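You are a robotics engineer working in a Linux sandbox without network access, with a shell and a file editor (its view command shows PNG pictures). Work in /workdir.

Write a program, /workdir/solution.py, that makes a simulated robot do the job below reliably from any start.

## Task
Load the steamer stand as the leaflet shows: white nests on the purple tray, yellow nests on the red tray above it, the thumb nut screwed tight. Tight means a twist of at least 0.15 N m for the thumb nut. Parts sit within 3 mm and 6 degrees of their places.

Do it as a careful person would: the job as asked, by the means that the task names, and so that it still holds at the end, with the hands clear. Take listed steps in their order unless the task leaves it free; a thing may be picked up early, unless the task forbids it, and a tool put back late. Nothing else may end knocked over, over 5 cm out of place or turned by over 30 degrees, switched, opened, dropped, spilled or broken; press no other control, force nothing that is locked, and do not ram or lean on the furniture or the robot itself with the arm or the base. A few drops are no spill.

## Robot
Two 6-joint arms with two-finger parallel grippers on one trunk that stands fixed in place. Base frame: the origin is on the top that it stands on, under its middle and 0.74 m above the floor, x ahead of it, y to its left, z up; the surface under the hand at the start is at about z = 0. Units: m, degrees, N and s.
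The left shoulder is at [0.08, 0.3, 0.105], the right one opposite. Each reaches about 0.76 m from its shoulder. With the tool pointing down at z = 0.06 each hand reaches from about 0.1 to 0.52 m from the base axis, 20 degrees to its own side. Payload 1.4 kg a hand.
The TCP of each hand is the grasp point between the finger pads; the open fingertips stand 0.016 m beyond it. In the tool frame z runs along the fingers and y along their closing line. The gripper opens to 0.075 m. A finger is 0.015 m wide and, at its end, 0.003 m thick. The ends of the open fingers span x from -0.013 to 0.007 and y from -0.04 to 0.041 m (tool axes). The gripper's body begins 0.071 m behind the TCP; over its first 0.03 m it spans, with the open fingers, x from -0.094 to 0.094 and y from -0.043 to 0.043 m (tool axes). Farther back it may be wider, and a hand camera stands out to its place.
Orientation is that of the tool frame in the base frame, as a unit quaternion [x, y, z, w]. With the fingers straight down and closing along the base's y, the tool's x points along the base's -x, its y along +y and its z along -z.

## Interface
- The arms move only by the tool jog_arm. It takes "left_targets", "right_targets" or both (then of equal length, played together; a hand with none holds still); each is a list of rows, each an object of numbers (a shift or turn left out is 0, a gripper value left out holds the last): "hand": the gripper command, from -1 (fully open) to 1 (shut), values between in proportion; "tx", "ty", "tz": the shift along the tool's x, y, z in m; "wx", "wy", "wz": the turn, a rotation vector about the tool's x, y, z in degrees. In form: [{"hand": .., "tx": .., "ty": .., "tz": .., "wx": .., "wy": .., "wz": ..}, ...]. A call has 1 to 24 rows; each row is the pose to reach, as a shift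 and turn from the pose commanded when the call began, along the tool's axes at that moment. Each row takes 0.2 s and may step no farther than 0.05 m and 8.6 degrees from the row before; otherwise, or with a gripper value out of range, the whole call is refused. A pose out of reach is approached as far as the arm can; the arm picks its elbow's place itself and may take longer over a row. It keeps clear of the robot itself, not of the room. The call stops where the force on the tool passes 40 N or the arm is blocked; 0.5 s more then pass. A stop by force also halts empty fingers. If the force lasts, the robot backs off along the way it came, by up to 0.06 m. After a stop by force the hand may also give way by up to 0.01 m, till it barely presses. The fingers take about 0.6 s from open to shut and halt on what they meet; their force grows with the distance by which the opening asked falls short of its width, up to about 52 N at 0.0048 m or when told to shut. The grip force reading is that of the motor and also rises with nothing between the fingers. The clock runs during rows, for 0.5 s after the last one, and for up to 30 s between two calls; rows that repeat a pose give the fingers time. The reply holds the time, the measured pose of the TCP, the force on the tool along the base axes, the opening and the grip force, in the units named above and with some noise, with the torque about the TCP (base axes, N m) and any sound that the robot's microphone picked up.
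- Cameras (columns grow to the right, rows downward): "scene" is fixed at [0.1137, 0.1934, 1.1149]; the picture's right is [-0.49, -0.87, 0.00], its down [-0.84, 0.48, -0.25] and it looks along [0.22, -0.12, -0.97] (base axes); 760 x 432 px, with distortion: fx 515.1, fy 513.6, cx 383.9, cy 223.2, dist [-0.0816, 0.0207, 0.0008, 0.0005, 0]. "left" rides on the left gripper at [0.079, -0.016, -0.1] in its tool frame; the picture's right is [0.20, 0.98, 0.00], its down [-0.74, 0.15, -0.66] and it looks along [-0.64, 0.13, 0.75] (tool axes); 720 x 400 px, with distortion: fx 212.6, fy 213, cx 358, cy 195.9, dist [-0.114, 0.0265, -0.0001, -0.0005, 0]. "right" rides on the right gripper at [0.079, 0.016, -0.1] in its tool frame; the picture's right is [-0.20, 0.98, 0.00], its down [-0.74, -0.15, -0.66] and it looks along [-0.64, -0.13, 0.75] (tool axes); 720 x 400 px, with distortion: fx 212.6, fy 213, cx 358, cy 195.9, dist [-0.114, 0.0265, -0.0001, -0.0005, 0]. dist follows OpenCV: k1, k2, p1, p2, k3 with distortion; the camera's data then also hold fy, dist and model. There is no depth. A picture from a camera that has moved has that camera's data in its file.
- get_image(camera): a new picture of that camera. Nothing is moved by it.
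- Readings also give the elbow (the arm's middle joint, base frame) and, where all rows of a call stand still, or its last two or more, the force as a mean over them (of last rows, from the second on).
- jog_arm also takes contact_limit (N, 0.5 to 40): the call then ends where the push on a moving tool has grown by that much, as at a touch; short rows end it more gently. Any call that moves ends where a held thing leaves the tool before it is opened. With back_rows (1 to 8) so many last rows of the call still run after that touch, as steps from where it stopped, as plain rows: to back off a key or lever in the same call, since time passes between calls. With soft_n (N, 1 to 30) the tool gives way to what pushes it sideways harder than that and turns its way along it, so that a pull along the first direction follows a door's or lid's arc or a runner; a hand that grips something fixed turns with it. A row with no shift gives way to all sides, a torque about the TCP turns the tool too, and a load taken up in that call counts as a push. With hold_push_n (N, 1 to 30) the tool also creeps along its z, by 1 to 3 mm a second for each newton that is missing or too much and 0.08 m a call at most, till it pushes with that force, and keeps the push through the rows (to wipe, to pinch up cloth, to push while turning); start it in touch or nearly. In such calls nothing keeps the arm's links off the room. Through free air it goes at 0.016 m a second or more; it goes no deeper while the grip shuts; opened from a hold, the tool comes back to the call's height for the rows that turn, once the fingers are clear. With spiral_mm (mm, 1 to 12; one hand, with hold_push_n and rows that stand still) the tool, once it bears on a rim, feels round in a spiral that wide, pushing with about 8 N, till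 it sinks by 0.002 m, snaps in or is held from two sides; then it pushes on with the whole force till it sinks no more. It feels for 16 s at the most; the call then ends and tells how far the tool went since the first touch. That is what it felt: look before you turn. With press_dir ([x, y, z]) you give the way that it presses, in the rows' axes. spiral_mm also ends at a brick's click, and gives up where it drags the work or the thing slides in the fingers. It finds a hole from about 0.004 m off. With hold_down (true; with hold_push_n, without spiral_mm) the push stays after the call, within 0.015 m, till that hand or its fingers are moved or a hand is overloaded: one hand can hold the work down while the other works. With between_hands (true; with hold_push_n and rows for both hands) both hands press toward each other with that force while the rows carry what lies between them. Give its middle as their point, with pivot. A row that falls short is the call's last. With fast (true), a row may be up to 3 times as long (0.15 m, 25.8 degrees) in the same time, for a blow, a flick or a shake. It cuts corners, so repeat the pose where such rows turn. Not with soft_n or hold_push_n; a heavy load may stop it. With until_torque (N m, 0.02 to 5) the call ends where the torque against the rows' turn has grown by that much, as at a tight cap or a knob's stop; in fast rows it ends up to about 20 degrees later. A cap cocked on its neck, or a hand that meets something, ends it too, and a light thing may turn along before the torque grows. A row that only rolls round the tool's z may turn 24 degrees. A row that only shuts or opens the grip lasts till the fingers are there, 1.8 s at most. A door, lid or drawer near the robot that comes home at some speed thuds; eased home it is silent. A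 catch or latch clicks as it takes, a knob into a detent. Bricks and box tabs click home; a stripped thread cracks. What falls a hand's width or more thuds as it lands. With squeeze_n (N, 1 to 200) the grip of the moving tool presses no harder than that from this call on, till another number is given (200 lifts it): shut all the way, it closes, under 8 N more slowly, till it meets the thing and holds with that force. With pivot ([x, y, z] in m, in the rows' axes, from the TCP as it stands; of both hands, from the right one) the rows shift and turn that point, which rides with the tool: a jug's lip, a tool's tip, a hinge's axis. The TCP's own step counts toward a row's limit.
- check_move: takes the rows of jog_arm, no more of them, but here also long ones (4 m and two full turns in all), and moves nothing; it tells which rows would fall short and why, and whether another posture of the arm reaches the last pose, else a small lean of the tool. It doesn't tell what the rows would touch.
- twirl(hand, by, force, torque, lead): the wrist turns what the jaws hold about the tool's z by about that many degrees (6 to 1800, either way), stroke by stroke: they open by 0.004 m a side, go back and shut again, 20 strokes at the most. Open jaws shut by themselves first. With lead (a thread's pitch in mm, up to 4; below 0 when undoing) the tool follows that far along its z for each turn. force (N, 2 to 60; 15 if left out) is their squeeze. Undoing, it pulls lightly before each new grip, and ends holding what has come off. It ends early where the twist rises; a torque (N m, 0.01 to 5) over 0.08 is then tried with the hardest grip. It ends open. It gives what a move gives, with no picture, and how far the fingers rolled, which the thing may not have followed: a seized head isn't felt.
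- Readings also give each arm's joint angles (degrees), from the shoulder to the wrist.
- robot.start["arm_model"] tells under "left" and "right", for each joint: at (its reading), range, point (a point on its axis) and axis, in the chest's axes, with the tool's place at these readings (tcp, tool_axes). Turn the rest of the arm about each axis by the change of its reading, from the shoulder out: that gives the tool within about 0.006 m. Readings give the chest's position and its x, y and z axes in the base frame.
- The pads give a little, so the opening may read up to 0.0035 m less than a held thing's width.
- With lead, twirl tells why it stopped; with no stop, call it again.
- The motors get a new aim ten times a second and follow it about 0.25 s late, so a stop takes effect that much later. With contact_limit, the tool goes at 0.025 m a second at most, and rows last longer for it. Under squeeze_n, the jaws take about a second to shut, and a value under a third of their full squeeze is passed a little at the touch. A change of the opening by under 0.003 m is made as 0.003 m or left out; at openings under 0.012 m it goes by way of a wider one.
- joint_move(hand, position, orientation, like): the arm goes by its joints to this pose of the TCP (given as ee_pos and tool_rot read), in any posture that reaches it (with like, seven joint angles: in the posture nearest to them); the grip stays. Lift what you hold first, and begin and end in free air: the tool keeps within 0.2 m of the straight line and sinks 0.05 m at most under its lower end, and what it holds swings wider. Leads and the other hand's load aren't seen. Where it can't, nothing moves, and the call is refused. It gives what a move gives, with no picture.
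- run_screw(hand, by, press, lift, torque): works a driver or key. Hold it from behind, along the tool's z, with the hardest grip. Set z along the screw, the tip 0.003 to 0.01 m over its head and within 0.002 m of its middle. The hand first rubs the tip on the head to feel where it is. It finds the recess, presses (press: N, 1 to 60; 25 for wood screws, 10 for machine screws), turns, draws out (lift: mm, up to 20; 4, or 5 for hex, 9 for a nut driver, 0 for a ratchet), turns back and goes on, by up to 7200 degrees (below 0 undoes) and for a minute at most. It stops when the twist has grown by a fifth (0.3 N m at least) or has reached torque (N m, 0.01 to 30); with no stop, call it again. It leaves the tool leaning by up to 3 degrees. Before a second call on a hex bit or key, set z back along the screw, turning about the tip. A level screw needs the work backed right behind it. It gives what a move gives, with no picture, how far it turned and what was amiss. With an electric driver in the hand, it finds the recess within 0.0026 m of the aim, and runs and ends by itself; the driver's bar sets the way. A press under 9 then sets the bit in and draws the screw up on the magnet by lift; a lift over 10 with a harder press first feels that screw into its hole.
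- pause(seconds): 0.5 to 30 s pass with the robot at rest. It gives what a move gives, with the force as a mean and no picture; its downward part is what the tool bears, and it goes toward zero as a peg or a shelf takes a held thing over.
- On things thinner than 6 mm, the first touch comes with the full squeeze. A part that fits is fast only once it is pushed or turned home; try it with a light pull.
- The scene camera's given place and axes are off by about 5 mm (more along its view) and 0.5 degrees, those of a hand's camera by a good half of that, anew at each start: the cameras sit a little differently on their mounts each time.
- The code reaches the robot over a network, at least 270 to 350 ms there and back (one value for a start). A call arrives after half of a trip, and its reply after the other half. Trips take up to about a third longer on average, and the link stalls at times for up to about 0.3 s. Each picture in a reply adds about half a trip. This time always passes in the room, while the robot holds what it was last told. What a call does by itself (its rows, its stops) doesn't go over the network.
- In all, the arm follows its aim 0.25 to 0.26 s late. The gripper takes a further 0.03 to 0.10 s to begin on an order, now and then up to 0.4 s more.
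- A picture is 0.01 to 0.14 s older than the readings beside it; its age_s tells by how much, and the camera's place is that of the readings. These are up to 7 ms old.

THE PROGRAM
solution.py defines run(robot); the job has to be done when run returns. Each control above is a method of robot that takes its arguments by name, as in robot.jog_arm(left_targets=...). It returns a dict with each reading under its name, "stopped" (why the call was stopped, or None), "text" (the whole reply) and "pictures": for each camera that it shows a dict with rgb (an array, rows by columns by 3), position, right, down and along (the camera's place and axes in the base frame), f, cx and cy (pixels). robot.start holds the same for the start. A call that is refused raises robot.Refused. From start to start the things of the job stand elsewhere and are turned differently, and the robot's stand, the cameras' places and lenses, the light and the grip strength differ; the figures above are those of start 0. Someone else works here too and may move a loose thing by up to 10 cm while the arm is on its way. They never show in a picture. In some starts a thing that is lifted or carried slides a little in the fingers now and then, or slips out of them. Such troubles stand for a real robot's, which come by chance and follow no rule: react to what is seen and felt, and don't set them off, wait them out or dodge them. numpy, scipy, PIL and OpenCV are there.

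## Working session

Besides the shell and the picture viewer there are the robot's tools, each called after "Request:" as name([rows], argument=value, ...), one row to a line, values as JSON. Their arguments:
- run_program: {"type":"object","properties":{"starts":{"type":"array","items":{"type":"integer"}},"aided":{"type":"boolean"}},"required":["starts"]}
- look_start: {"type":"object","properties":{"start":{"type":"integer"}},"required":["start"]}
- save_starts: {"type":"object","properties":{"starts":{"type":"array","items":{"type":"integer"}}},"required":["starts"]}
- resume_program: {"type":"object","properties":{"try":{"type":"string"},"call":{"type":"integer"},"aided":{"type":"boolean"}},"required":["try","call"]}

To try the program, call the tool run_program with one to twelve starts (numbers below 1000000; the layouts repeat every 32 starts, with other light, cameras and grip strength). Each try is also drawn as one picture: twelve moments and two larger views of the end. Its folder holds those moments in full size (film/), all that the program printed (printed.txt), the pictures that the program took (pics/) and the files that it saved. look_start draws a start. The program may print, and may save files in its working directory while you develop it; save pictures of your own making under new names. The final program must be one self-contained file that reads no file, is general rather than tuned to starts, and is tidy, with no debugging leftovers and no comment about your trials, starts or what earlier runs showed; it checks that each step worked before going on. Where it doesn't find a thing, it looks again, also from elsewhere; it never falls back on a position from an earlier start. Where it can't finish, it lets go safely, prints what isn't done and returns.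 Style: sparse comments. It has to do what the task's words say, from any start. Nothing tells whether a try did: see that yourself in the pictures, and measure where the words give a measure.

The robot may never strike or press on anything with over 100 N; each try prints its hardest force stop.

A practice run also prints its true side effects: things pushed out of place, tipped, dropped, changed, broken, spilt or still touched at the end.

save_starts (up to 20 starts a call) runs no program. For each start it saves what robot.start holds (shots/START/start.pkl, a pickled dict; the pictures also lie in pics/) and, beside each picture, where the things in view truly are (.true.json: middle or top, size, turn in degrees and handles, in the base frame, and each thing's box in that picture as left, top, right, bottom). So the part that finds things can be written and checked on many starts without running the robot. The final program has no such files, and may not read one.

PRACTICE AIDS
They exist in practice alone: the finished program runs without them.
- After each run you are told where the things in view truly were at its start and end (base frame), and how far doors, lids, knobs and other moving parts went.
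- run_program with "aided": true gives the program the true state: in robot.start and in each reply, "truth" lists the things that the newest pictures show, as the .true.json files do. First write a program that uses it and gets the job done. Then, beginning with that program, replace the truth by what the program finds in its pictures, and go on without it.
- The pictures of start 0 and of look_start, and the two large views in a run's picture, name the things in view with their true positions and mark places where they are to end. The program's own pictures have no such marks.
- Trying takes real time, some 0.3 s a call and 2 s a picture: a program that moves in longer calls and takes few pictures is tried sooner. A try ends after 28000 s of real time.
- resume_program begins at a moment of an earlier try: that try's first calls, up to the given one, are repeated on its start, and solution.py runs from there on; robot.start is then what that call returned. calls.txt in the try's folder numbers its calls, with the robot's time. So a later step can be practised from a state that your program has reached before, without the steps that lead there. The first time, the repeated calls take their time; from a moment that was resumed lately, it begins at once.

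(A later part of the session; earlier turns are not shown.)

```bash
cd /workdir && cat src/e_room.py src/f_eyes.py
```

```text
# ---------------------------------------------------------------- clearance and routes

RADII = {'purple': TRAY_R, 'red': TRAY_R, 'stand': DISC_R, 'white': NEST_R, 'yellow': NEST_R, 'nut': NUT_R}
SHAPES = {'stand': [(DISC_R, DISC_Z), (.0085, .128), (STUD_R, STUD_Z)], 'nut': [(NUT_R, NUT_H)],
          **dict.fromkeys(('purple', 'red'), [(TRAY_R, RIM_Z), (HUB_R, TRAY_H)]),
          **dict.fromkeys(('white', 'yellow'), [(NEST_R, NEST_H)])}
MAP_X, MAP_Y, MAP_STEP = np.arange(-.2, .95, .005), np.arange(-1, 1, .005), .005


class Part:
    def __init__(self, kind, pose):
        self.kind, self.pose, self.home, self.mark = kind, pose, pose[:3, 3], None
        self.radius, self.is_tray = RADII[kind], kind in ('purple', 'red')
        self.seat, self.held, self.stray, self.square = None, None, False, 0.

    @property
    def place(self):
        return self.pose[:3, 3]

    def cylinders(self):
        x, y, z = self.place
        return [(x, y, radius, z, z + height) for radius, height in SHAPES[self.kind]]

    def spheres(self, held):
        """Spheres round the part when it has the pose `held` in the tool frame."""
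        r = .007 if self.is_tray else .009
        count = int(self.radius * 500) + 4
        centres = (self.radius - r) * polar(np.arange(count) * 2 * np.pi / count) + r * UP
        if self.is_tray:
            centres = np.vstack([centres, centres[::3] * [.55, .55, 1]])
        return np.c_[apply(held, centres), np.full(len(centres), r)]


def signed_distance(mask):
    inside, outside = (cv2.distanceTransform(m.astype(np.uint8), cv2.DIST_L2, 3).clip(0, 200) for m in (mask, ~mask))
    return (outside - inside) * MAP_STEP


def looked_up(field, points):
    rows = np.clip((points[..., 0] - MAP_X[0]) / MAP_STEP + .5, 0, len(MAP_X) - 1).astype(int)
    columns = np.clip((points[..., 1] - MAP_Y[0]) / MAP_STEP + .5, 0, len(MAP_Y) - 1).astype(int)
    return field[rows, columns]


def opened(mask, size):
    return cv2.morphologyEx(mask.astype(np.uint8), cv2.MORPH_OPEN, np.ones((size, size), np.uint8)) > 0


def front_edge(points, yaws):
    """The longest edge that a patch turns to the origin: pose of its middle, and half its length."""
    corners = cv2.convexHull(points[:, :2].astype(np.float32))[:, 0]
    rim = np.vstack([np.linspace(a, b, 2 + int(norm(a - b) / .002)) for a, b in zip(corners, np.roll(corners, 1, 0))])
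    depths = rim @ polar(yaws)[:, :2].T
    yaw = yaws[((depths < depths.min(0) + .006).sum(0) * depths.min(0)).argmax()]
    depth, along = rim @ polar(yaw)[:2], rim @ polar(yaw + np.pi / 2)[:2]
    along = along[depth < depth.min() + .025]
    return upright(np.zeros(3), yaw) @ motion([depth.min(), (along.min() + along.max()) / 2, 0]), np.ptp(along) / 2


class Room:
    """What the arms must keep clear of."""

    def __init__(self, arms):
        self.arms, self.parts = arms, []
        self.clutter, self.leaflets = np.ones((len(MAP_X), len(MAP_Y)), np.float32), []

    def chart(self, view):
        """Note what is neither table nor part: standing leaflets, and clutter of unknown height."""
        rgb, valid = view.plan(MAP_X, MAP_Y, 0)
        red, green, blue = np.moveaxis(blur(rgb, .8) + 2, -1, 0)
        cells = vec(MAP_X[:, None], MAP_Y, 0)
        valid &= ~hidden(cells.reshape(-1, 3), view.pose[:3, 3], [
            (x, y, radius + .02, 0, top) for part in self.parts for x, y, radius, _, top in part.cylinders()]
        ).reshape(valid.shape)
        odd = (np.abs(green / red - .85) > .1) | (np.abs(blue / red - .6) > .14) | (red < 50) | (red > 225)
        self.clutter = signed_distance(opened(odd & valid, 3))
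        paper = opened(valid & (blue > .74 * red) & (blue > 135) & (cells[..., 0] > .33), 3)
        count, labels = cv2.connectedComponents(cv2.morphologyEx(paper.astype(np.uint8), cv2.MORPH_CLOSE, np.ones((3, 3))))
        sheets = [cells[labels == i] for i in range(1, count) if (labels == i).sum() * MAP_STEP ** 2 > .008]
        middle = np.mean([part.place for part in self.parts], 0) * [.7, 1, 0]
        self.leaflets, yaws = [], np.arange(-60, 60, .5) * DEG
        for sheet in sorted(sheets, key=lambda sheet: norm(sheet - middle).min()):
            pose, half = front_edge(sheet - middle, yaws)
            self.leaflets.append((motion(middle) @ pose, half))
            yaws = yaw_of(self.leaflets[0][0]) + np.arange(-8, 8, .5) * DEG

    def obstacles(self, arm, without=(), alone=False):
        """Cylinders round everything, less the flat bodies of `without`, and the other arm if `alone`."""
        other = self.arms['left' if arm.name == 'right' else 'right']
        found = [c for part in self.parts if part is not arm.load for c in part.cylinders()[part in without:]]
        found += [(0, 0, .05, 0, 2), (*other.base[:2], .06, 0, .16)]
        if alone:
            return found
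        centres, radii = other.spheres(other.q)
        big = radii > .02
        found += [(x, y, r + .015, z - r - .015, z + r + .015) for (x, y, z), r in zip(centres[big], radii[big])]
        x, y, z = other.tool()[:3, 3]
        return found + [(x, y, .07, z - .04, z + .08)]

    def leaflet_gap(self, points):
        gap = np.ones(points.shape[:-1])
        for pose, half in self.leaflets:
            depth, along, height = np.moveaxis(apply(inverse(pose), points), -1, 0)
            outside = vec(.33 * height - .94 * depth, np.abs(along) - half, height - .27)
            gap = np.minimum(gap, norm(outside.clip(0)) + outside.max(-1).clip(None, 0))
        return gap

    def clearance(self, arm, q, width=None, load=None, without=(), table=0., alone=False):
        """Least gap (m) at each posture; the gap to the table counts as wider by `table`."""
        centres, radii = arm.spheres(q, width, load)
        height = centres[..., 2]
        gap = (height - radii + table).min(-1)
        low, high = centres.min(-2) - .1, centres.max(-2) + .1
        for cylinder in self.obstacles(arm, without, alone):
            x, y, radius, bottom, top = cylinder
            near = (low < [x + radius, y + radius, top]).all(-1) & (high > [x - radius, y - radius, bottom]).all(-1)
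            if near.any():
                gap[near] = np.minimum(gap[near], gap_to(centres[near], radii, cylinder).min(-1))
        gap = np.minimum(gap, (self.leaflet_gap(centres) - radii).min(-1))
        clutter = np.maximum(looked_up(self.clutter, centres), height - .11) - radii
        gap = np.minimum(gap, clutter[..., :-7].min(-1).clip(.009))
        # The arm refuses to come near itself going by its readings, and must not truly touch itself either.
        near = norm(centres[..., :-15, :2] - arm.base[:2]).min(-1) < .2
        if near.any():
            read = arm.own_gap(q[near], arm.hand(width))
            true = arm.own_gap(q[near], arm.hand(width, load), arm.errors) + .005
            gap[near] = np.minimum(gap[near], np.minimum(read, true))
        return gap

    def route(self, arm, goal, width):
        """Closely spaced joint values from the arm's posture to `goal`, and the clearance along them."""
        part = arm.load
        load = None if part is None else part.spheres(part.held)
        ends = np.array([arm.q, goal])
        nodes = np.vstack([ends, self.waypoints(arm, ends)])

        def judge(Q):
            gap = self.clearance(arm, Q, width, load, table=-.02 if part is None else 0)
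            T = arm.tool(Q)
            strain = 1 + ((.035 - gap).clip(0) / .009) ** 2
            if part is not None:
                strain += (lean_of(T @ part.held) / (8 * DEG)) ** 2 + 8 * T[:, 2, 3]
            return gap, strain

        gaps, strains = judge(nodes)
        least = min(.006, gaps[:2].min() - .002)
        keep = (gaps > max(least, .008)) | (np.arange(len(nodes)) < 2)
        nodes, strains = nodes[keep], strains[keep]
        span = (np.abs(nodes[:, None] - nodes) * [.4, .4, .3, .25, .2, .1]).max(-1)
        costs = span * np.minimum(strains[:, None], strains) + .03
        legs = {}
        for _ in range(250):
            stops = cheapest(costs)
            fresh = [leg for leg in zip(stops, stops[1:]) if leg not in legs]
            if not fresh:
                break
            for a, b in fresh:
                Q = np.linspace(nodes[a], nodes[b], 3 + int(span[a, b] / .006))
                gap, strain = judge(Q)
                legs[a, b], legs[b, a] = (Q, gap), (Q[::-1], gap[::-1])
                costs[a, b] = costs[b, a] = span[a, b] * strain.mean() + .03 if gap.min() > least else np.inf
        else:
            stops = cheapest(np.where([[(a, b) in legs for b in range(len(nodes))] for a in range(len(nodes))], costs, np.inf))
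        if not stops:
            raise Trouble(f'no clear way for the {arm.name} arm')
        path, gap = (np.concatenate([legs[leg][i][:-1] for leg in zip(stops, stops[1:])]) for i in (0, 1))
        gap[np.cumsum([0] + [len(legs[leg][1]) - 1 for leg in zip(stops, stops[1:-1])])] *= .4
        return np.vstack([path, goal]), np.r_[gap, 0]

    def waypoints(self, arm, ends):
        """Postures above, behind and between the two ends of a route."""
        T = arm.tool(ends)
        headings = heading_of(T)
        tilts = np.arctan2((T[:, :3, 2] * polar(headings)).sum(1), -T[:, 2, 2])
        out = T[:, :3, 3] * [1, 1, 0] - arm.base
        bearings = bearing_of(out)
        rolls = wrap(headings - bearings)
        end, lift, back, more = grid([0, 1], [.03, .07, .13], [0, .07], [0, 15 * DEG])
        above = tool_pose(T[end, :3, 3] + lift[:, None] * UP - back[:, None] * unit(out[end]), headings[end], tilts[end] + more)
        share, reach, height, aside = np.random.default_rng(0).uniform([-.2, .16, .07, -.25], [1.2, .5, .27, .25], (150, 4)).T
        bearing, part = np.interp(share, [0, 1], bearings) + aside, share.clip(0, 1)
        tilt = np.interp(part, [0, 1], tilts)
        tilt = np.maximum(tilt, (height - .15) * 3 + (reach - .3).clip(0) * 1.8) if arm.load is None or not arm.load.is_tray else tilt
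        between = tool_pose(arm.base + reach[:, None] * polar(bearing) + height[:, None] * UP,
                            bearing + np.interp(part, [0, 1], rolls) * (np.arange(150) % 3 > 0), tilt)
        q, reached = arm.solve(np.vstack([above, between]))
        return q[reached][:90]


def cheapest(costs):
    """The cheapest chain of nodes from the first to the second, or an empty list."""
    total, before = costs[0].copy(), np.zeros(len(costs), int)
    total[0] = 0
    for _ in range(5):
        through = total[:, None] + costs
        better = through.min(0) < total
        before, total = np.where(better, through.argmin(0), before), np.minimum(through.min(0), total)
    stops = [1] if np.isfinite(total[1]) else []
    while stops and stops[0] != 0:
        stops.insert(0, int(before[stops[0]]))
    return stops


# ---------------------------------------------------------------- finding things

WANTED = {'stand': 1, 'purple': 1, 'red': 1, 'white': 4, 'yellow': 4, 'nut': 1}
TABLE_MIDDLE = np.array([.3, 0, 0])


class Cell:
    """The robot with what it knows of the table: looking, measuring and getting about."""

    def __init__(self, robot):
        self.robot = robot
        self.arms = {name: Arm(robot, name) for name in ('left', 'right')}
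        self.survey = Survey(self.arms, camera_pose(robot.start['pictures']['scene']))
        self.room = Room(self.arms)
        self.parts, self.stack, self.span = self.room.parts, [], [-.3, .3]
        self.false_alarms, self.mishaps, self.fallen = [], [], set()
        self.gains, self.dice = {}, np.random.default_rng(0)

    def all_of(self, kind):
        return [part for part in self.parts if part.kind == kind]

    def loose(self, kind):
        return [part for part in self.all_of(kind) if part.seat is None]

    def top(self):
        """The uppermost tray on the stand, or the bare stand."""
        return (self.all_of('stand') + [part for part in self.stack if part.is_tray])[-1]

    def update(self):
        """Let all parts follow the survey, the stack that they lie on, or the hand that holds them."""
        for part in self.parts:
            if part.mark is not None:
                part.pose = part.mark.pose
        for tray in reversed([part for part in self.stack if part.is_tray]):
            tray.seat.base.pose = tray.pose @ inverse(tray.seat.offset)
        for part in self.stack:
            part.pose = part.seat.pose
        for arm in self.arms.values():
            if arm.load is not None:
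                arm.load.held = arm.lens() @ arm.hold
                arm.load.pose = arm.tool() @ arm.load.held

    def other(self, arm):
        return self.arms['left' if arm.name == 'right' else 'right']

    def look(self, name):
        picture = self.robot.get_image(camera=name)['pictures'][name]
        q = np.zeros(6)
        if name != 'scene':
            arm = self.arms[name]
            q = arm.q = arm.solve(camera_pose(picture) @ inverse(arm.mount), arm.q, False, -DEG)[0]
        view = View(name, picture, q, self.survey.eye(name, q))
        self.update()
        for arm in self.arms.values():
            centres, radii = arm.spheres(arm.q)
            view.cover(centres, radii + (.001 if arm.name == name else .012))
            view.cover(arm.base + vec(0, np.linspace(-.08, .08, 5), 0), [.05] * 5)
        if name not in self.gains:
            self.gains[name] = view.wood_gains().astype(np.float32)
        view.rgb *= self.gains[name]
        return view

    def covers(self, part):
        """Cylinders that may hide the edges of this part."""
        found = [(x, y, radius + .002, bottom, top + .001) for other in self.parts if other is not part
                 for x, y, radius, bottom, top in other.cylinders() if top > part.place[2] + FLOOR_Z + .003]
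        if part.is_tray or part.kind == 'stand':
            x, y, radius, bottom, top = part.cylinders()[1]
            found.append((x, y, radius + .002, bottom, top))
        return found

    def match(self, view, part, guess, spans, share=.55):
        """A good fit of the part's outline, starting from `guess`, or None."""
        doubt = self.survey.doubt(view.name, view.q, guess) + part.stray * np.array([0, 0, .003, .07, .07, 0])
        spread = np.r_[.015, .015, 2 * doubt[2] + .001, 2 * doubt[3:5] + .5 * DEG, .1 if part.is_tray else .001]
        before, part.pose = part.pose, guess
        fit = view.fit(part.kind, guess, spread, spans, self.covers(part))
        if part.is_tray and part.seat and fit.sought < 50:
            fit = view.fit('laden', guess, spread, spans, self.covers(part))
        part.pose = before
        miss = twist(inverse(guess) @ view.pose @ fit.pose)
        sound = fit.good(share + .07 * (part.kind == 'nut'), share * (64 if part.is_tray else 50))
        note('match', view.name, part.kind, fit.found, fit.sought, miss[:3] * 1000, miss[3:] / DEG, sound)  #D
        return fit if sound and (np.abs(miss) < 3 * spread).all() else None

    def guesses(self, view, part, reach, level):
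        """Rough poses for a part that may have been moved, the nearest first."""
        rivals = [other.place for other in self.all_of(part.kind) if other is not part and other.held is None]
        poses = [pose for score, pose in spot(view, part.kind, part.place, reach, level) if score > .3]
        poses = sorted(poses, key=lambda pose: norm(pose[:3, 3] - part.place))[:4]
        for pose in poses + [part.pose] * (part.kind == 'nut'):
            turn = wrap(yaw_of(pose) - yaw_of(part.pose), np.pi / 2) if part.is_tray else 0
            guess = upright(pose[:3, 3], yaw_of(part.pose) + turn)
            if part.radius <= NEST_R and view.name != 'scene':
                guess = view.snap(part.kind, guess)
            if all(norm((guess[:3, 3] - rival)[:2]) > part.radius for rival in rivals):
                yield guess

    def measure(self, view, part, reach=.14):
        """Find the part in the view, near where it was. Gives how far off it was, or None."""
        level = part.seat.height if part.seat else part.place[2] * part.stray
        fit = self.match(view, part, part.pose, (4, 3, 2, 2)) if part.seat or part.mark or part.stray else None
        for guess in [] if fit else self.guesses(view, part, reach, level):
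            fit = self.match(view, part, guess, (3, 2, 2) if view.name == 'scene' else (6, 4, 3, 2, 2))
            if fit:
                break
        if fit is None:
            return None
        seen = view.pose @ fit.pose
        off = norm((seen - part.pose)[:2, 3])
        if part.stray and view.name != 'scene':
            part.pose, part.stray = seen, seen[2, 3] > .003 or lean_of(seen) > (3 if part.is_tray else 8) * DEG
            level = 0.
        if not part.stray:
            slack = .003 + 4 * self.survey.doubt(view.name, view.q, seen)[2]
            if part.mark is None or norm((seen - part.mark.pose)[:2, 3]) > slack:
                part.mark = Mark(seen, level)
            self.survey.add(view, part.mark, fit, .01 if view.name == 'scene' else .0003)
        self.update()
        note('measured', view.name, part.kind, 'off %.1f' % (off * 1000), 'sightings', part.mark and part.mark.sightings, against_truth(self, part))  #D
        return off

    def scan(self, view):
        """Add the likeliest finds in this view for the parts that are still missing."""
        for kind, count in WANTED.items():
            if len(self.all_of(kind)) == count:
                continue
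            finds = [(score - .2 * sum(kind == k and norm(pose[:3, 3] - p) < .03 for k, p in self.false_alarms), pose)
                     for score, pose in spot(view, kind, TABLE_MIDDLE, .75)]
            for score, pose in sorted(finds, key=lambda find: -find[0]):
                place, part = pose[:3, 3], Part(kind, pose)
                reach = min(norm(place - arm.base) for arm in self.arms.values())
                taken = any(norm((place - other.place)[:2]) < other.radius + part.radius - .012 for other in self.parts
                            if not {part.kind, other.kind} & self.fallen or kind == other.kind or other.seat)
                enough = score > {'stand': .6, 'purple': .25, 'red': .25}.get(kind, .45)
                if enough and .06 < reach < .7 and place[0] > .03 and not taken and len(self.all_of(kind)) < count:
                    part.stray = kind in self.fallen
                    self.parts.append(part)
                    self.span = [min(self.span[0], place[1] - part.radius), max(self.span[1], place[1] + part.radius)]
                    note('found', view.name, kind, '%.2f' % score, against_truth(self, part))  #D

    def scan_stack(self, view):
        """Look on the stand for nests that have fallen there."""
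        top = self.top()
        for kind in sorted(self.fallen & {'white', 'yellow'}):
            for score, pose in spot(view, kind, top.place, TRAY_R, top.place[2] + FLOOR_Z + .002):
                known = any(norm((pose[:3, 3] - nest.place)[:2]) < NEST_R for nest in self.all_of(kind))
                if score > .45 and not known and len(self.all_of(kind)) < WANTED[kind]:
                    self.parts.append(Part(kind, pose))
                    self.parts[-1].stray = True
                    note('found on stack', view.name, kind, '%.2f' % score, against_truth(self, self.parts[-1]))  #D

    def take_stock(self, bearing=95):
        """With the hands out of the way, find everything anew that the scene camera shows."""
        for arm in self.arms.values():
            self.park(arm, bearing)
        view = self.look('scene')
        if self.stack:
            self.measure(view, self.top())
        self.parts[:] = [part for part in self.parts if part.seat or part.stray or part.kind == 'stand' and self.stack
                         or not view.shows(view.pixels(part.place + .015 * UP))]
        if self.stack:
            self.scan_stack(view)
        self.scan(view)
        return view

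    def search(self, kinds):
        """Look for what is missing of these kinds, with the arms elsewhere and then with the hands' cameras."""
        def missing():
            return [kind for kind in kinds if len(self.all_of(kind)) < WANTED[kind]]

        for bearing in (95, 40):
            if missing():
                self.take_stock(bearing)
        for arm in self.arms.values():
            for bearing, reach in itertools.product((-45, 0, 45, -85), (.42, .2)):
                if not missing():
                    return
                self.park(self.other(arm))
                q = self.viewpoints(arm, arm.base + reach * polar(arm.side * bearing * DEG), .25, .35)
                if len(q):
                    self.travel(arm, q[np.abs(q - arm.q).max(1).argmin()], WIDE_OPEN)
                    arm.rest()
                    view = self.look(arm.name)
                    if self.stack:
                        self.scan_stack(view)
                    self.scan(view)
        if missing():
            self.false_alarms.clear()
            raise Trouble(f'the {NAMES[missing()[0]]} is not to be found')

    def travel(self, arm, goal, width=None, short=0.):
        """Go to a posture by a clear way, or stop `short` of it."""
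        if arm.adrift:
            arm.find_aim()
        if norm(goal - arm.q) > .5 * DEG:
            self.update()
            path, gap = self.room.route(arm, goal, arm.width if width is None else max(width, arm.width))
            note('travel', arm.name, len(path), 'gap %.1f' % (gap[1:-1].min() * 1000))  #D
            places = arm.read_pose(path)[:, :3, 3]
            count = np.flatnonzero(np.r_[True, norm(places - places[-1]) >= short])[-1]
            if count > 2:
                arm.follow(path[:count], np.clip(.02 + 5 * gap[:count], .04, .19), width)

    def parking(self, arm, bearing=95):
        bearing *= arm.side * DEG
        return arm.solve(tool_pose(arm.base + .24 * polar(bearing) + .27 * UP, bearing, 35 * DEG))[0]

    def park(self, arm, bearing=95):
        if np.abs(self.parking(arm, bearing) - arm.q).max() > 4 * DEG:
            self.travel(arm, self.parking(arm, bearing), WIDE_OPEN)

    def rise(self):
        """Take both hands straight up from where they start, and out of the scene camera's way."""
        for arm in self.arms.values():
            arm.find_aim()
            place = arm.tool()[:3, 3]
            out = unit(place * [1, 1, 0] - arm.base)
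            arm.glide(tool_pose(place * [1, 1, 0] + .02 * out + .25 * UP, bearing_of(out), 28 * DEG), .12, WIDE_OPEN)
            arm.follow(np.linspace(arm.q, self.parking(arm), 60), .22)

    def viewpoints(self, arm, target, near=.17, far=.27, count=400):
        """Clear postures from which the hand camera has the target in free sight."""
        bearing = bearing_of(target - arm.base)
        turn, tilt, roll, down, aside, distance = self.dice.uniform(
            [-1, -.1, -.6, .15, -.3, near], [1, .8, .6, .5, .3, far], (count, 6)).T
        T = tool_pose(np.zeros(3), bearing + turn, tilt) @ upright(np.zeros(3), roll)
        sight = apply(arm.mount, unit(vec(aside, -down - .15, 1)) * distance[:, None])
        T[:, :3, 3] = target - (T[:, :3, :3] @ sight[..., None])[..., 0]
        q, reached = arm.solve(T, margin=6 * DEG)
        q = q[reached & (T[:, 2, 3] > .09)]
        if not len(q):
            return q
        gap = self.room.clearance(arm, q, WIDE_OPEN)
        q = q[gap > np.clip(.7 * gap.max(), .015, .03)]
        blockers = [c for c in self.room.obstacles(arm) if norm(target[:2] - c[:2]) > .01 or c[3] > STUD_Z]
        return q[[not hidden(target[None] + .01 * UP, eye, blockers)[0] for eye in arm.eye(q)[:, :3, 3]]] if len(q) else q

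    def calibrate(self, arm):
        """Look at the trays from the postures about which least is known."""
        trays, done = self.all_of('purple') + self.all_of('red'), 0
        for _ in range(12):
            best = None
            for tray in trays:
                q = self.viewpoints(arm, tray.place)
                if len(q):
                    doubt = self.survey.novelty(arm.name, q, tray.pose) / (1 + .4 * np.abs(q - arm.q).max(1))
                    if best is None or doubt.max() > best[0]:
                        best = doubt.max(), q[doubt.argmax()]
            if best is None:
                break
            self.travel(arm, best[1], WIDE_OPEN)
            arm.rest()
            view = self.look(arm.name)
            seen = [self.measure(view, tray) for tray in trays if self.in_sight(view, tray, .36)]
            done += any(off is not None for off in seen)
            if done == 6:
                return
        raise Trouble(f'the {arm.name} camera did not see the trays')

    def in_sight(self, view, part, within):
        return norm(part.place - view.pose[:3, 3]) < within and view.shows(view.pixels(part.place), 40)
```

```bash
cd /workdir && cat src/g_plan.py src/h_hands.py
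```

```text
# ---------------------------------------------------------------- choosing grips

PAD = np.array([0, 0, .008])
TILTS, TURNS = np.arange(-30, 51, 5) * DEG, np.arange(36) * 10 * DEG
HOVER = .04
# Height of the pads on each kind of part, its width there, the squeeze (N) and the opening to take it.
GRIPS = {**dict.fromkeys(('purple', 'red'), (.042, 2 * HUB_R, 30, WIDE_OPEN)),
         **dict.fromkeys(('white', 'yellow'), (.0152, 2 * NEST_R, 5, WIDE_OPEN)),
         'nut': (.016, 2 * NUT_R, 10, .054)}


def grip_pose(kind, turn, tilt):
    """The tool's pose in the frame of the part that it holds.

    Fingers that point back toward the arm's foot stay short of the part's middle and use their corners.
    """
    short = np.interp(tilt, [-30 * DEG, -15 * DEG], [.009, 0])[..., None] * polar(turn)
    return tool_pose(GRIPS[kind][0] * UP + short, turn, tilt) @ motion(-PAD)


class Seat:
    """A place for a part: on another part (`base`), or on the table. It is neared from `lift` above."""

    def __init__(self, base, offset, lift=HOVER):
        self.base, self.offset, self.lift = base, offset, lift
        self.height = offset[2, 3] + (base.seat.height if base and base.seat else 0)

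    @property
    def pose(self):
        return self.offset if self.base is None else self.base.pose @ self.offset


class Planner(Cell):
    """Which arm takes which part, how, and to where."""

    def rate(self, arm, T, lift, width, without):
        """Cost of each tool pose and of the way down to it from `lift` above."""
        cost = np.full(T.shape[:-2], np.inf)
        out = T[..., :3, 3] - arm.base
        roll = wrap(heading_of(T) - bearing_of(out))
        use = (np.abs(roll) < 125 * DEG) & (norm(out) < .7)
        if not use.any():
            return cost
        low, reached = arm.solve(T[use])
        high, also = arm.solve(raised(T[use], lift), low)
        use[use] = reached = reached & also
        if not use.any():
            return cost
        Q = np.linspace(low[reached], high[reached], 3)
        gap = self.room.clearance(arm, Q, width, without=without, table=.015, alone=True).min(0)
        tight = np.where(gap > .002, ((.02 - gap).clip(0) / .008) ** 2, np.inf)
        cramped = (1 - np.minimum(Q - arm.low, arm.high - Q).min((0, 2)) / (12 * DEG)).clip(0) ** 2
        stretched = ((50 * DEG - Q[..., 2].min(0)).clip(0) / (12 * DEG)) ** 2
        fingers = T[use][:, :3, 2]
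        slanted = 5 * (1 + fingers[:, 2]) + 6 * (-.18 - (fingers * polar(heading_of(T[use]))).sum(1)).clip(0)
        tried = sum(1.5 * np.exp(-(norm(Q[0] - q) / (20 * DEG)) ** 2) for who, q in self.mishaps if who is arm)
        cost[use] = tight + 2 * cramped + stretched + slanted + tried + (roll[use] / (110 * DEG)) ** 2
        return cost

    def pick_costs(self, arm, part, pose):
        T = pose @ grip_pose(part.kind, TURNS, TILTS[:, None])
        return self.rate(arm, T, HOVER, GRIPS[part.kind][3], [part] + self.under(pose))

    def under(self, pose):
        return [self.top(), self.all_of('stand')[0]] if pose[2, 3] > DISC_Z - .005 else []

    def place_costs(self, arm, kind, seat, grips):
        return self.rate(arm, seat.pose @ grips, seat.lift, GRIPS[kind][1] + .008, self.under(seat.pose))

    def seat_costs(self, arm, kind, seat):
        """For each grip (tilt, turn), the cost of the best way to bring the part to its seat."""
        costs = self.place_costs(arm, kind, seat, grip_pose(kind, TURNS, TILTS[:, None]))
        ways = 4 if kind in ('purple', 'red') and seat.base else len(TURNS)
        return np.tile(costs.reshape(len(TILTS), ways, -1).min(1), ways)

    def table_seats(self, part, between):
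        """Free places on the table for this part, those nearest to the point `between` first."""
        x, y = grid(np.arange(.16, .5, .02), np.arange(self.span[0] + part.radius, self.span[1] - part.radius, .02))
        spots = vec(x, y, 0)
        gap = np.minimum(looked_up(self.room.clutter, spots), self.room.leaflet_gap(spots) - .05)
        for other in self.parts:
            if other is not part:
                gap = np.minimum(gap, norm((spots - other.place)[:, :2]) - other.radius - .015 * (other.kind == 'stand'))
        for arm in self.arms.values():
            gap = np.minimum(gap, norm(spots - arm.base) - .08)
        gap -= part.radius
        cost = np.where(gap > .008, norm(spots - between) + 5 * (.04 - gap).clip(0), np.inf)
        seats = []
        while len(seats) < 12 and np.isfinite(cost.min()):
            seats.append(Seat(None, upright(spots[cost.argmin()])))
            cost[norm(spots - spots[cost.argmin()]) < .05] = np.inf
        return seats

    def stopover(self, part, picks, near, onward, enough):
        """The best place on the table for a part to wait: its whole cost, the seat, and the cost of each grip."""
        best = np.inf, None, None
        for seat in self.table_seats(part, near):
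            there = picks + [self.seat_costs(arm, part.kind, seat) for arm in self.arms.values()]
            cost = there.min() + onward(seat.pose)
            if cost < best[0]:
                best = cost, seat, there
            if best[0] < enough:
                break
        return best

    def move(self, part, seat, costs):
        if not np.isfinite(costs.min()):
            raise Trouble(f'no way to bring the {NAMES[part.kind]} to its place')
        k, tilt, turn = np.unravel_index(costs.argmin(), costs.shape)
        note('chosen', part.kind, list(self.arms)[k], 'tilt %.0f' % (TILTS[tilt] / DEG), 'cost %.1f' % costs.min(), part.place, '->', seat.pose[:3, 3])  #D
        return list(self.arms.values())[k], part, grip_pose(part.kind, TURNS[turn], TILTS[tilt]), seat

    def all_pick_costs(self, part, pose):
        return np.array([self.pick_costs(arm, part, pose) for arm in self.arms.values()])

    def front_of(self, costs):
        """The spot before the arm that has the lowest of these costs."""
        return list(self.arms.values())[costs.min((1, 2)).argmin()].base + [.26, 0, 0]

    def plan(self, kind):
        """The next move as (arm, part, grip, seat). Its seat is on the table if the part must change hands or grip."""
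        parts, seats = self.loose(kind), self.seats_for(kind)
        picks = np.array([self.all_pick_costs(part, part.pose) for part in parts])
        places = np.array([[self.seat_costs(arm, kind, seat) for arm in self.arms.values()] for seat in seats])
        direct = picks[:, None] + places
        relayed = picks.min((1, 2, 3))[:, None] + places.min((1, 2, 3)) + 6
        costs = np.minimum(direct.min((2, 3, 4)), relayed)
        pairs = zip(*linear_sum_assignment(np.minimum(costs, 1e3)))
        i, j = min(pairs, key=lambda pair: costs[pair] - .9 * min(50, places[pair[1]].min()))
        note('plan', kind, np.round(direct.min((2, 3, 4)), 1).tolist(), np.round(relayed, 1).tolist(), i, j)  #D
        if direct[i, j].min() > relayed[i, j]:
            cost, seat, there = self.stopover(
                parts[i], picks[i], (self.front_of(picks[i]) + self.front_of(places[j])) / 2,
                lambda pose: (self.all_pick_costs(parts[i], pose) + places[j]).min(), relayed[i, j])
            if cost + 2 < direct[i, j].min():
                return self.move(parts[i], seat, there)
        return self.move(parts[i], seats[j], direct[i, j])

    def make_room(self):
        """A move for a part that would be hard to get at once the trays are on the stand, or None."""
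        def later(part, pose):
            heights = [DISC_Z + .005, DISC_Z + TRAY_H + .005][:1 if part.kind == 'white' else 2]
            self.parts += [Part('red', upright(self.top().place * [1, 1, 0] + height * UP)) for height in heights]
            cost = self.all_pick_costs(part, pose).min()
            del self.parts[-len(heights):]
            return cost

        for part in self.loose('white') + self.loose('yellow') + self.loose('nut'):
            if norm((part.place - self.top().place)[:2]) < .28 and (stay := later(part, part.pose)) > 4:
                picks = self.all_pick_costs(part, part.pose)
                note('hemmed in', part.kind, part.place, 'now %.1f later %.1f' % (picks.min(), stay))  #D
                if picks.min() + 2 < stay:
                    cost, seat, there = self.stopover(part, picks, self.front_of(picks), lambda pose: later(part, pose), picks.min() + 1)
                    if cost + 1 < stay:
                        return self.move(part, seat, there)

    def seats_for(self, kind):
        """The seats of this kind that are still empty."""
        top = self.top()
        if kind in ('white', 'yellow'):
            taken = [part.seat.offset[:3, 3] for part in self.stack if part.kind == kind]
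            return [Seat(top, upright(pocket + (FLOOR_Z + .0007) * UP), .035) for pocket in pockets(np.eye(4))
                    if all(norm((pocket - place)[:2]) > .01 for place in taken)]
        seat = Seat(top, upright((TRAY_H if top.is_tray else DISC_Z) * UP, top.square))
        seat.lift = STUD_Z + .012 - seat.height
        return [seat]


# ---------------------------------------------------------------- picking and placing

SEARCH = .0013 * np.sqrt(np.arange(8))[:, None] * polar(2.4 * np.arange(8))


class Moved(Trouble):
    """A part is not where it was."""


class Unseen(Trouble):
    """A part does not show where it should."""


class Handler(Planner):
    """Picking up, carrying and setting down."""

    def lose(self, part):
        """Forget where a part is: it may have fallen anywhere."""
        self.parts.remove(part)
        self.stack[:] = [other for other in self.stack if other is not part]
        self.fallen.add(part.kind)

    def confirm(self, arm, part, within):
        """Measure the part with the hand's camera; it must be within so much of where it was."""
        view = self.look(arm.name)
        off = self.measure(view, part)
        if off is None and part.mark:
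            glimpse = self.match(view, part, part.pose, (3, 2, 2), .3)
            if glimpse and norm((view.pose @ glimpse.pose - part.pose)[:2, 3]) < .003:
                return view
        if off is None:
            raise Unseen(f'the {NAMES[part.kind]} is not to be seen')
        if off > within:
            raise Moved(f'the {NAMES[part.kind]} has moved')
        return view

    def posture(self, arm, goal):
        q, reached = arm.solve(goal, margin=DEG)
        if not reached:
            raise OutOfReach(f'the {arm.name} arm cannot reach there')
        return q

    def approach(self, arm, part, offset, width=None):
        """Bring the tool to `offset` from the part, with a look at it before the last stretch."""
        self.park(self.other(arm))
        self.travel(arm, self.posture(arm, part.pose @ offset), width, short=.07)
        view = self.look(arm.name)
        if self.in_sight(view, part, .35) and (self.measure(view, part) or 0) > .02:
            raise Moved(f'the {NAMES[part.kind]} has moved')
        self.travel(arm, self.posture(arm, part.pose @ offset), width)
        return self.confirm(arm, part, .02)

    def find_hold(self, arm, view):
        """Measure how the part lies in the hand: the fingers centre it, and it may slide down or swivel."""
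        part, tool = arm.load, view.pose @ inverse(arm.lens())
        loose = [.003, .003, .003, 4 * DEG, 4 * DEG, .1 if part.is_tray else .001]
        tries = [([.0001, .003, .002, .2 * DEG, .2 * DEG, .001], [0], (0, .004, .008), .5)] * (not part.is_tray)
        tries += [(loose, [0], (0, .004, .008), .5), (loose, (0, 8, -8, 16, -16, 24, -24), (0, .006, .012), .62)]
        for spread, swivels, slides, share in tries:
            guesses = [raised(tool @ motion(PAD, [0, swivel * DEG, 0]) @ motion(-PAD) @ part.held, -slide)
                       for swivel in swivels for slide in slides]
            fits = [view.fit(part.kind, guess, np.array(spread), (5, 3, 2, 2), self.covers(part)) for guess in guesses]
            fit = max(fits, key=lambda fit: fit.found - 3 * min(fits.index(fit), 2))
            change = twist(inverse(arm.hold) @ fit.pose)  #D
            note('hold', part.kind, [f.found for f in fits], fit.sought, change[:3] * 1000, change[3:] / DEG)  #D
            if fit.good(share + .07 * (part.kind == 'nut'), 20):
                arm.hold = fit.pose
                self.update()
                note('   held', against_truth(self, part), 'lean %.1f' % (lean_of(part.pose) / DEG), 'pad', apply(inverse(part.held), PAD) * 1000)  #D
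                return True
        return False

    def check_hold(self, arm, view):
        if not self.find_hold(arm, view) and (arm.load.kind != 'nut' or abs(arm.width - 2 * NUT_R) > .003):
            raise Trouble(f'the {NAMES[arm.load.kind]} is not seen in the hand')

    def pick(self, arm, part, grip):
        _, width, squeeze, opening = GRIPS[part.kind]
        try:
            self.approach(arm, part, raised(grip, HOVER), opening)
        except Unseen:
            self.parts.remove(part)
            self.false_alarms.append((part.kind, part.place))
            raise
        arm.glide(raised(part.pose @ grip, .018))
        self.confirm(arm, part, .006)
        arm.glide(part.pose @ grip)
        self.confirm(arm, part, .004)
        arm.settle(part.pose @ grip, PAD, (.0015, .0012, 2 * DEG), tries=4)
        for _ in range(3):
            arm.grip(0, squeeze)
            if arm.width < width + .002:
                break
        note('gripped', part.kind, 'width %.1f' % (arm.width * 1000), arm.reply[arm.name + '_grip_force'])  #D
        if abs(arm.width - width) > .005:
            raise Trouble(f'the fingers missed the {NAMES[part.kind]}')
        if not part.is_tray:
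            part.pose = part.pose @ upright(np.zeros(3), heading_of(arm.tool()) - yaw_of(part.pose))
        held = inverse(arm.tool()) @ part.pose
        held[1, 3] -= apply(held, GRIPS[part.kind][0] * UP)[1]
        arm.load, arm.hold, part.mark, part.stray = part, inverse(arm.lens()) @ held, None, False
        arm.glide(raised(arm.tool(), HOVER - .005))
        self.check_hold(arm, self.look(arm.name))

    def best_turn(self, arm, seat):
        """The turn on its seat at which the held part is best set down."""
        part = arm.load
        turns = upright(np.zeros(3), TURNS[::9] if part.is_tray and seat.base else np.arange(0, 360, 5) * DEG)
        costs = self.place_costs(arm, part.kind, seat, turns @ inverse(part.held))
        if not np.isfinite(costs.min()):
            raise Trouble(f'the {NAMES[part.kind]} cannot be set down from this grip')
        return turns[costs.argmin()]

    def let_go(self, arm, rise):
        part = arm.load
        self.update()
        arm.grip(GRIPS[part.kind][1] + .009)
        arm.load, part.held = None, None
        arm.glide(raised(arm.tool(), rise))

    def lower(self, arm, seat):
        """Lower the held part with the shoulder alone, until it rests. Gives how far over its seat that is."""
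        part = arm.load
        for _ in range(3):
            arm.glide_shoulder(arm.lowered(arm.q, part.held[:3, 3], seat.height - .0015)[1])
            self.update()
            if part.place[2] < seat.height + .0012:
                break
        note('lowered', (part.place - seat.pose[:3, 3]) * 1000, arm.reply[arm.name + '_ft_force'])  #D
        return part.place[2] - seat.height

    def start_on_stud(self, arm, goal):
        """Line the held part up with the stud and lower it. Gives whether it went over the tip."""
        part = arm.load
        arm.settle(goal, part.held[:3, 3], (.0005, .001, 2 * DEG), hovering=True)
        arm.glide_shoulder(arm.lowered(arm.q, part.held[:3, 3], STUD_Z - .009)[1])
        self.check_hold(arm, self.look(arm.name))
        note('on stud', (part.place - (goal @ part.held)[:3, 3]) * 1000, arm.reply[arm.name + '_ft_force'])  #D
        return part.place[2] < STUD_Z - .0035

    def set_down(self, arm, seat):
        """Put the held part on the table."""
        part = arm.load
        spot_pose = seat.pose @ self.best_turn(arm, seat)
        self.park(self.other(arm))
        self.travel(arm, self.posture(arm, raised(spot_pose @ inverse(part.held), HOVER)))
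        self.find_hold(arm, self.look(arm.name))
        arm.glide(raised(spot_pose @ inverse(part.held), .008))
        rests_high = self.lower(arm, seat) > .004
        self.let_go(arm, HOVER)
        part.pose, part.stray = upright(part.place * [1, 1, rests_high], yaw_of(part.pose)), rests_high
        self.confirm(arm, part, .02)

    def seat_nest(self, arm, seat):
        nest, tray = arm.load, seat.base
        turn = self.best_turn(arm, seat)
        tray.mark = None
        view = self.approach(arm, tray, raised(seat.offset @ turn @ inverse(nest.held), seat.lift - .005))
        self.check_hold(arm, view)
        for _ in range(3):
            arm.hover(seat.pose @ turn @ inverse(nest.held), .011)
            self.check_hold(arm, self.confirm(arm, tray, .006))
            arm.settle(seat.pose @ turn @ inverse(nest.held), nest.held[:3, 3], (.0005, .001, 2 * DEG), hovering=True)
            if self.lower(arm, seat) < .002 and norm((nest.place - seat.pose[:3, 3])[:2]) < .0018:
                break
        self.let_go(arm, .035)
        nest.seat = seat
        self.stack.append(nest)
        self.audit(self.confirm(arm, tray, .01), [nest])

    def audit(self, view, nests):
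        """Nests that the view shows to be out of their rings count as loose again."""
        for nest in nests:
            fit = view.fit(nest.kind, nest.pose, np.array([.004, .004, .0003, .5 * DEG, .5 * DEG, .001]), (6, 4, 2, 2), self.covers(nest))
            seen = view.pose @ fit.pose
            note('NEST', fit.found, fit.sought, (seen - nest.pose)[:3, 3] * 1000, 'lean %.1f' % (lean_of(seen) / DEG), against_truth(self, nest), against_truth(self, self.top()))  #D
            if fit.good(.7, 55) and norm((seen - nest.pose)[:2, 3]) > .003:
                self.stack.remove(nest)
                nest.pose, nest.seat, nest.stray = seen, None, True

    def study_stand(self, arm):
        """Measure the stand from several sides, and the turn of its square post."""
        stand, votes = self.top(), []
        self.park(self.other(arm))
        stand.mark, bearings = None, []
        for _ in range(6):
            q = self.viewpoints(arm, stand.place + .05 * UP, .15, .24)
            if not len(q):
                continue
            sides = bearing_of(arm.eye(q)[:, :3, 3] - stand.place)
            new = np.abs(wrap(sides[:, None] - np.array(bearings), np.pi / 2)).min(1, initial=25 * DEG)
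            steep = unit(arm.eye(q)[:, :3, 3] - stand.place)[:, 2]
            best = (new / (25 * DEG) - .3 * np.abs(q - arm.q).max(1) + (8 if stand.is_tray else -1) * steep).argmax()
            self.travel(arm, q[best], WIDE_OPEN)
            arm.rest()
            view = self.look(arm.name)
            off = self.measure(view, stand)
            if off is None:
                continue
            if off > .008:
                votes, bearings = [], []
            bearings.append(sides[best])
            if stand.is_tray:
                self.audit(view, [part for part in self.stack if part.seat.base is stand])
            else:
                votes.append(post_votes(view, stand.place))
                note('votes', votes[-1].argmax(), '%.1f' % np.ptp(votes[-1]))  #D
            if len(bearings) == (2 if stand.is_tray else 3):
                if votes:
                    stand.square = POST_YAWS[sum(votes).argmax()] - yaw_of(stand.pose)
                    note('stand', against_truth(self, stand), 'square %.0f' % (stand.square / DEG))  #D
                return
        raise Trouble('the stand is not to be seen')

    def watch(self, arm, part):
        """Have this hand look whether a part is still in its place, where the other hand cannot see it."""
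        for _ in range(4):
            q = self.viewpoints(arm, part.place + .02 * UP, .26, .42)
            if not len(q):
                continue
            self.travel(arm, q[(np.abs(q - arm.q).max(1) + 6 * arm.eye(q)[:, 2, 3]).argmin()], WIDE_OPEN)
            arm.rest()
            try:
                return self.confirm(arm, part, .007)
            except Unseen:
                pass
        raise Unseen(f'the {NAMES[part.kind]} is not to be seen')

    def seat_tray(self, arm, seat):
        tray = arm.load
        turn = self.best_turn(arm, seat)

        def goal(height, yaw=0., aside=np.zeros(3)):
            return motion(aside) @ raised(seat.pose @ turn @ upright(np.zeros(3), yaw) @ inverse(tray.held), height - seat.height)

        def sinks_to(height, yaw=0.):
            arm.glide(goal(height, yaw), .03, free=False)
            self.check_hold(arm, self.look(arm.name))
            note('down', '%.3f' % height, '%.0f' % (yaw / DEG), twist(inverse(goal(height) @ tray.held) @ tray.pose) * np.repeat([1000, 1 / DEG], 3), arm.reply[arm.name + '_ft_force'], against_truth(self, seat.base))  #D
            return tray.place[2] < height + .004

        def turned():
            return wrap(yaw_of(tray.pose) - yaw_of(seat.pose @ turn))

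        self.travel(arm, self.posture(arm, goal(STUD_Z + .012)))
        self.watch(self.other(arm), seat.base)
        for aside in 1.5 * SEARCH[:5]:
            self.check_hold(arm, self.look(arm.name))
            arm.hover(goal(STUD_Z - .001, 0, aside), .009)
            if self.start_on_stud(arm, goal(STUD_Z - .001, 0, aside)):
                break
        else:
            raise Trouble(f'the {NAMES[tray.kind]} does not go over the stud')
        if not any(sinks_to(POST_Z - .012, yaw * DEG) or tray.place[2] < POST_Z - .004
                   for yaw in (0, 4, -4, 9, -9, 15, -15, 22, -22)):
            raise Trouble(f'the {NAMES[tray.kind]} does not go onto the post')
        entry, stops = turned(), []
        for way in (7 * DEG, -7 * DEG):
            sinks_to(POST_Z - .018, entry + way)
            stops.append(turned())
        yaw = np.mean(stops)
        for height in np.linspace(POST_Z - .018, seat.height, 3)[1:]:
            if not any(sinks_to(height - .001, yaw + wiggle * DEG) for wiggle in (0, 3, -3, 0)):
                raise Trouble(f'the {NAMES[tray.kind]} sticks on the post')
        self.let_go(arm, STUD_Z - seat.height - .02)
        seat.offset, tray.seat, seat.base.mark = seat.offset @ turn @ upright(np.zeros(3), yaw), seat, None
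        self.stack.append(tray)
        tray.pose = seat.pose
        self.confirm(arm, tray, .02)
```

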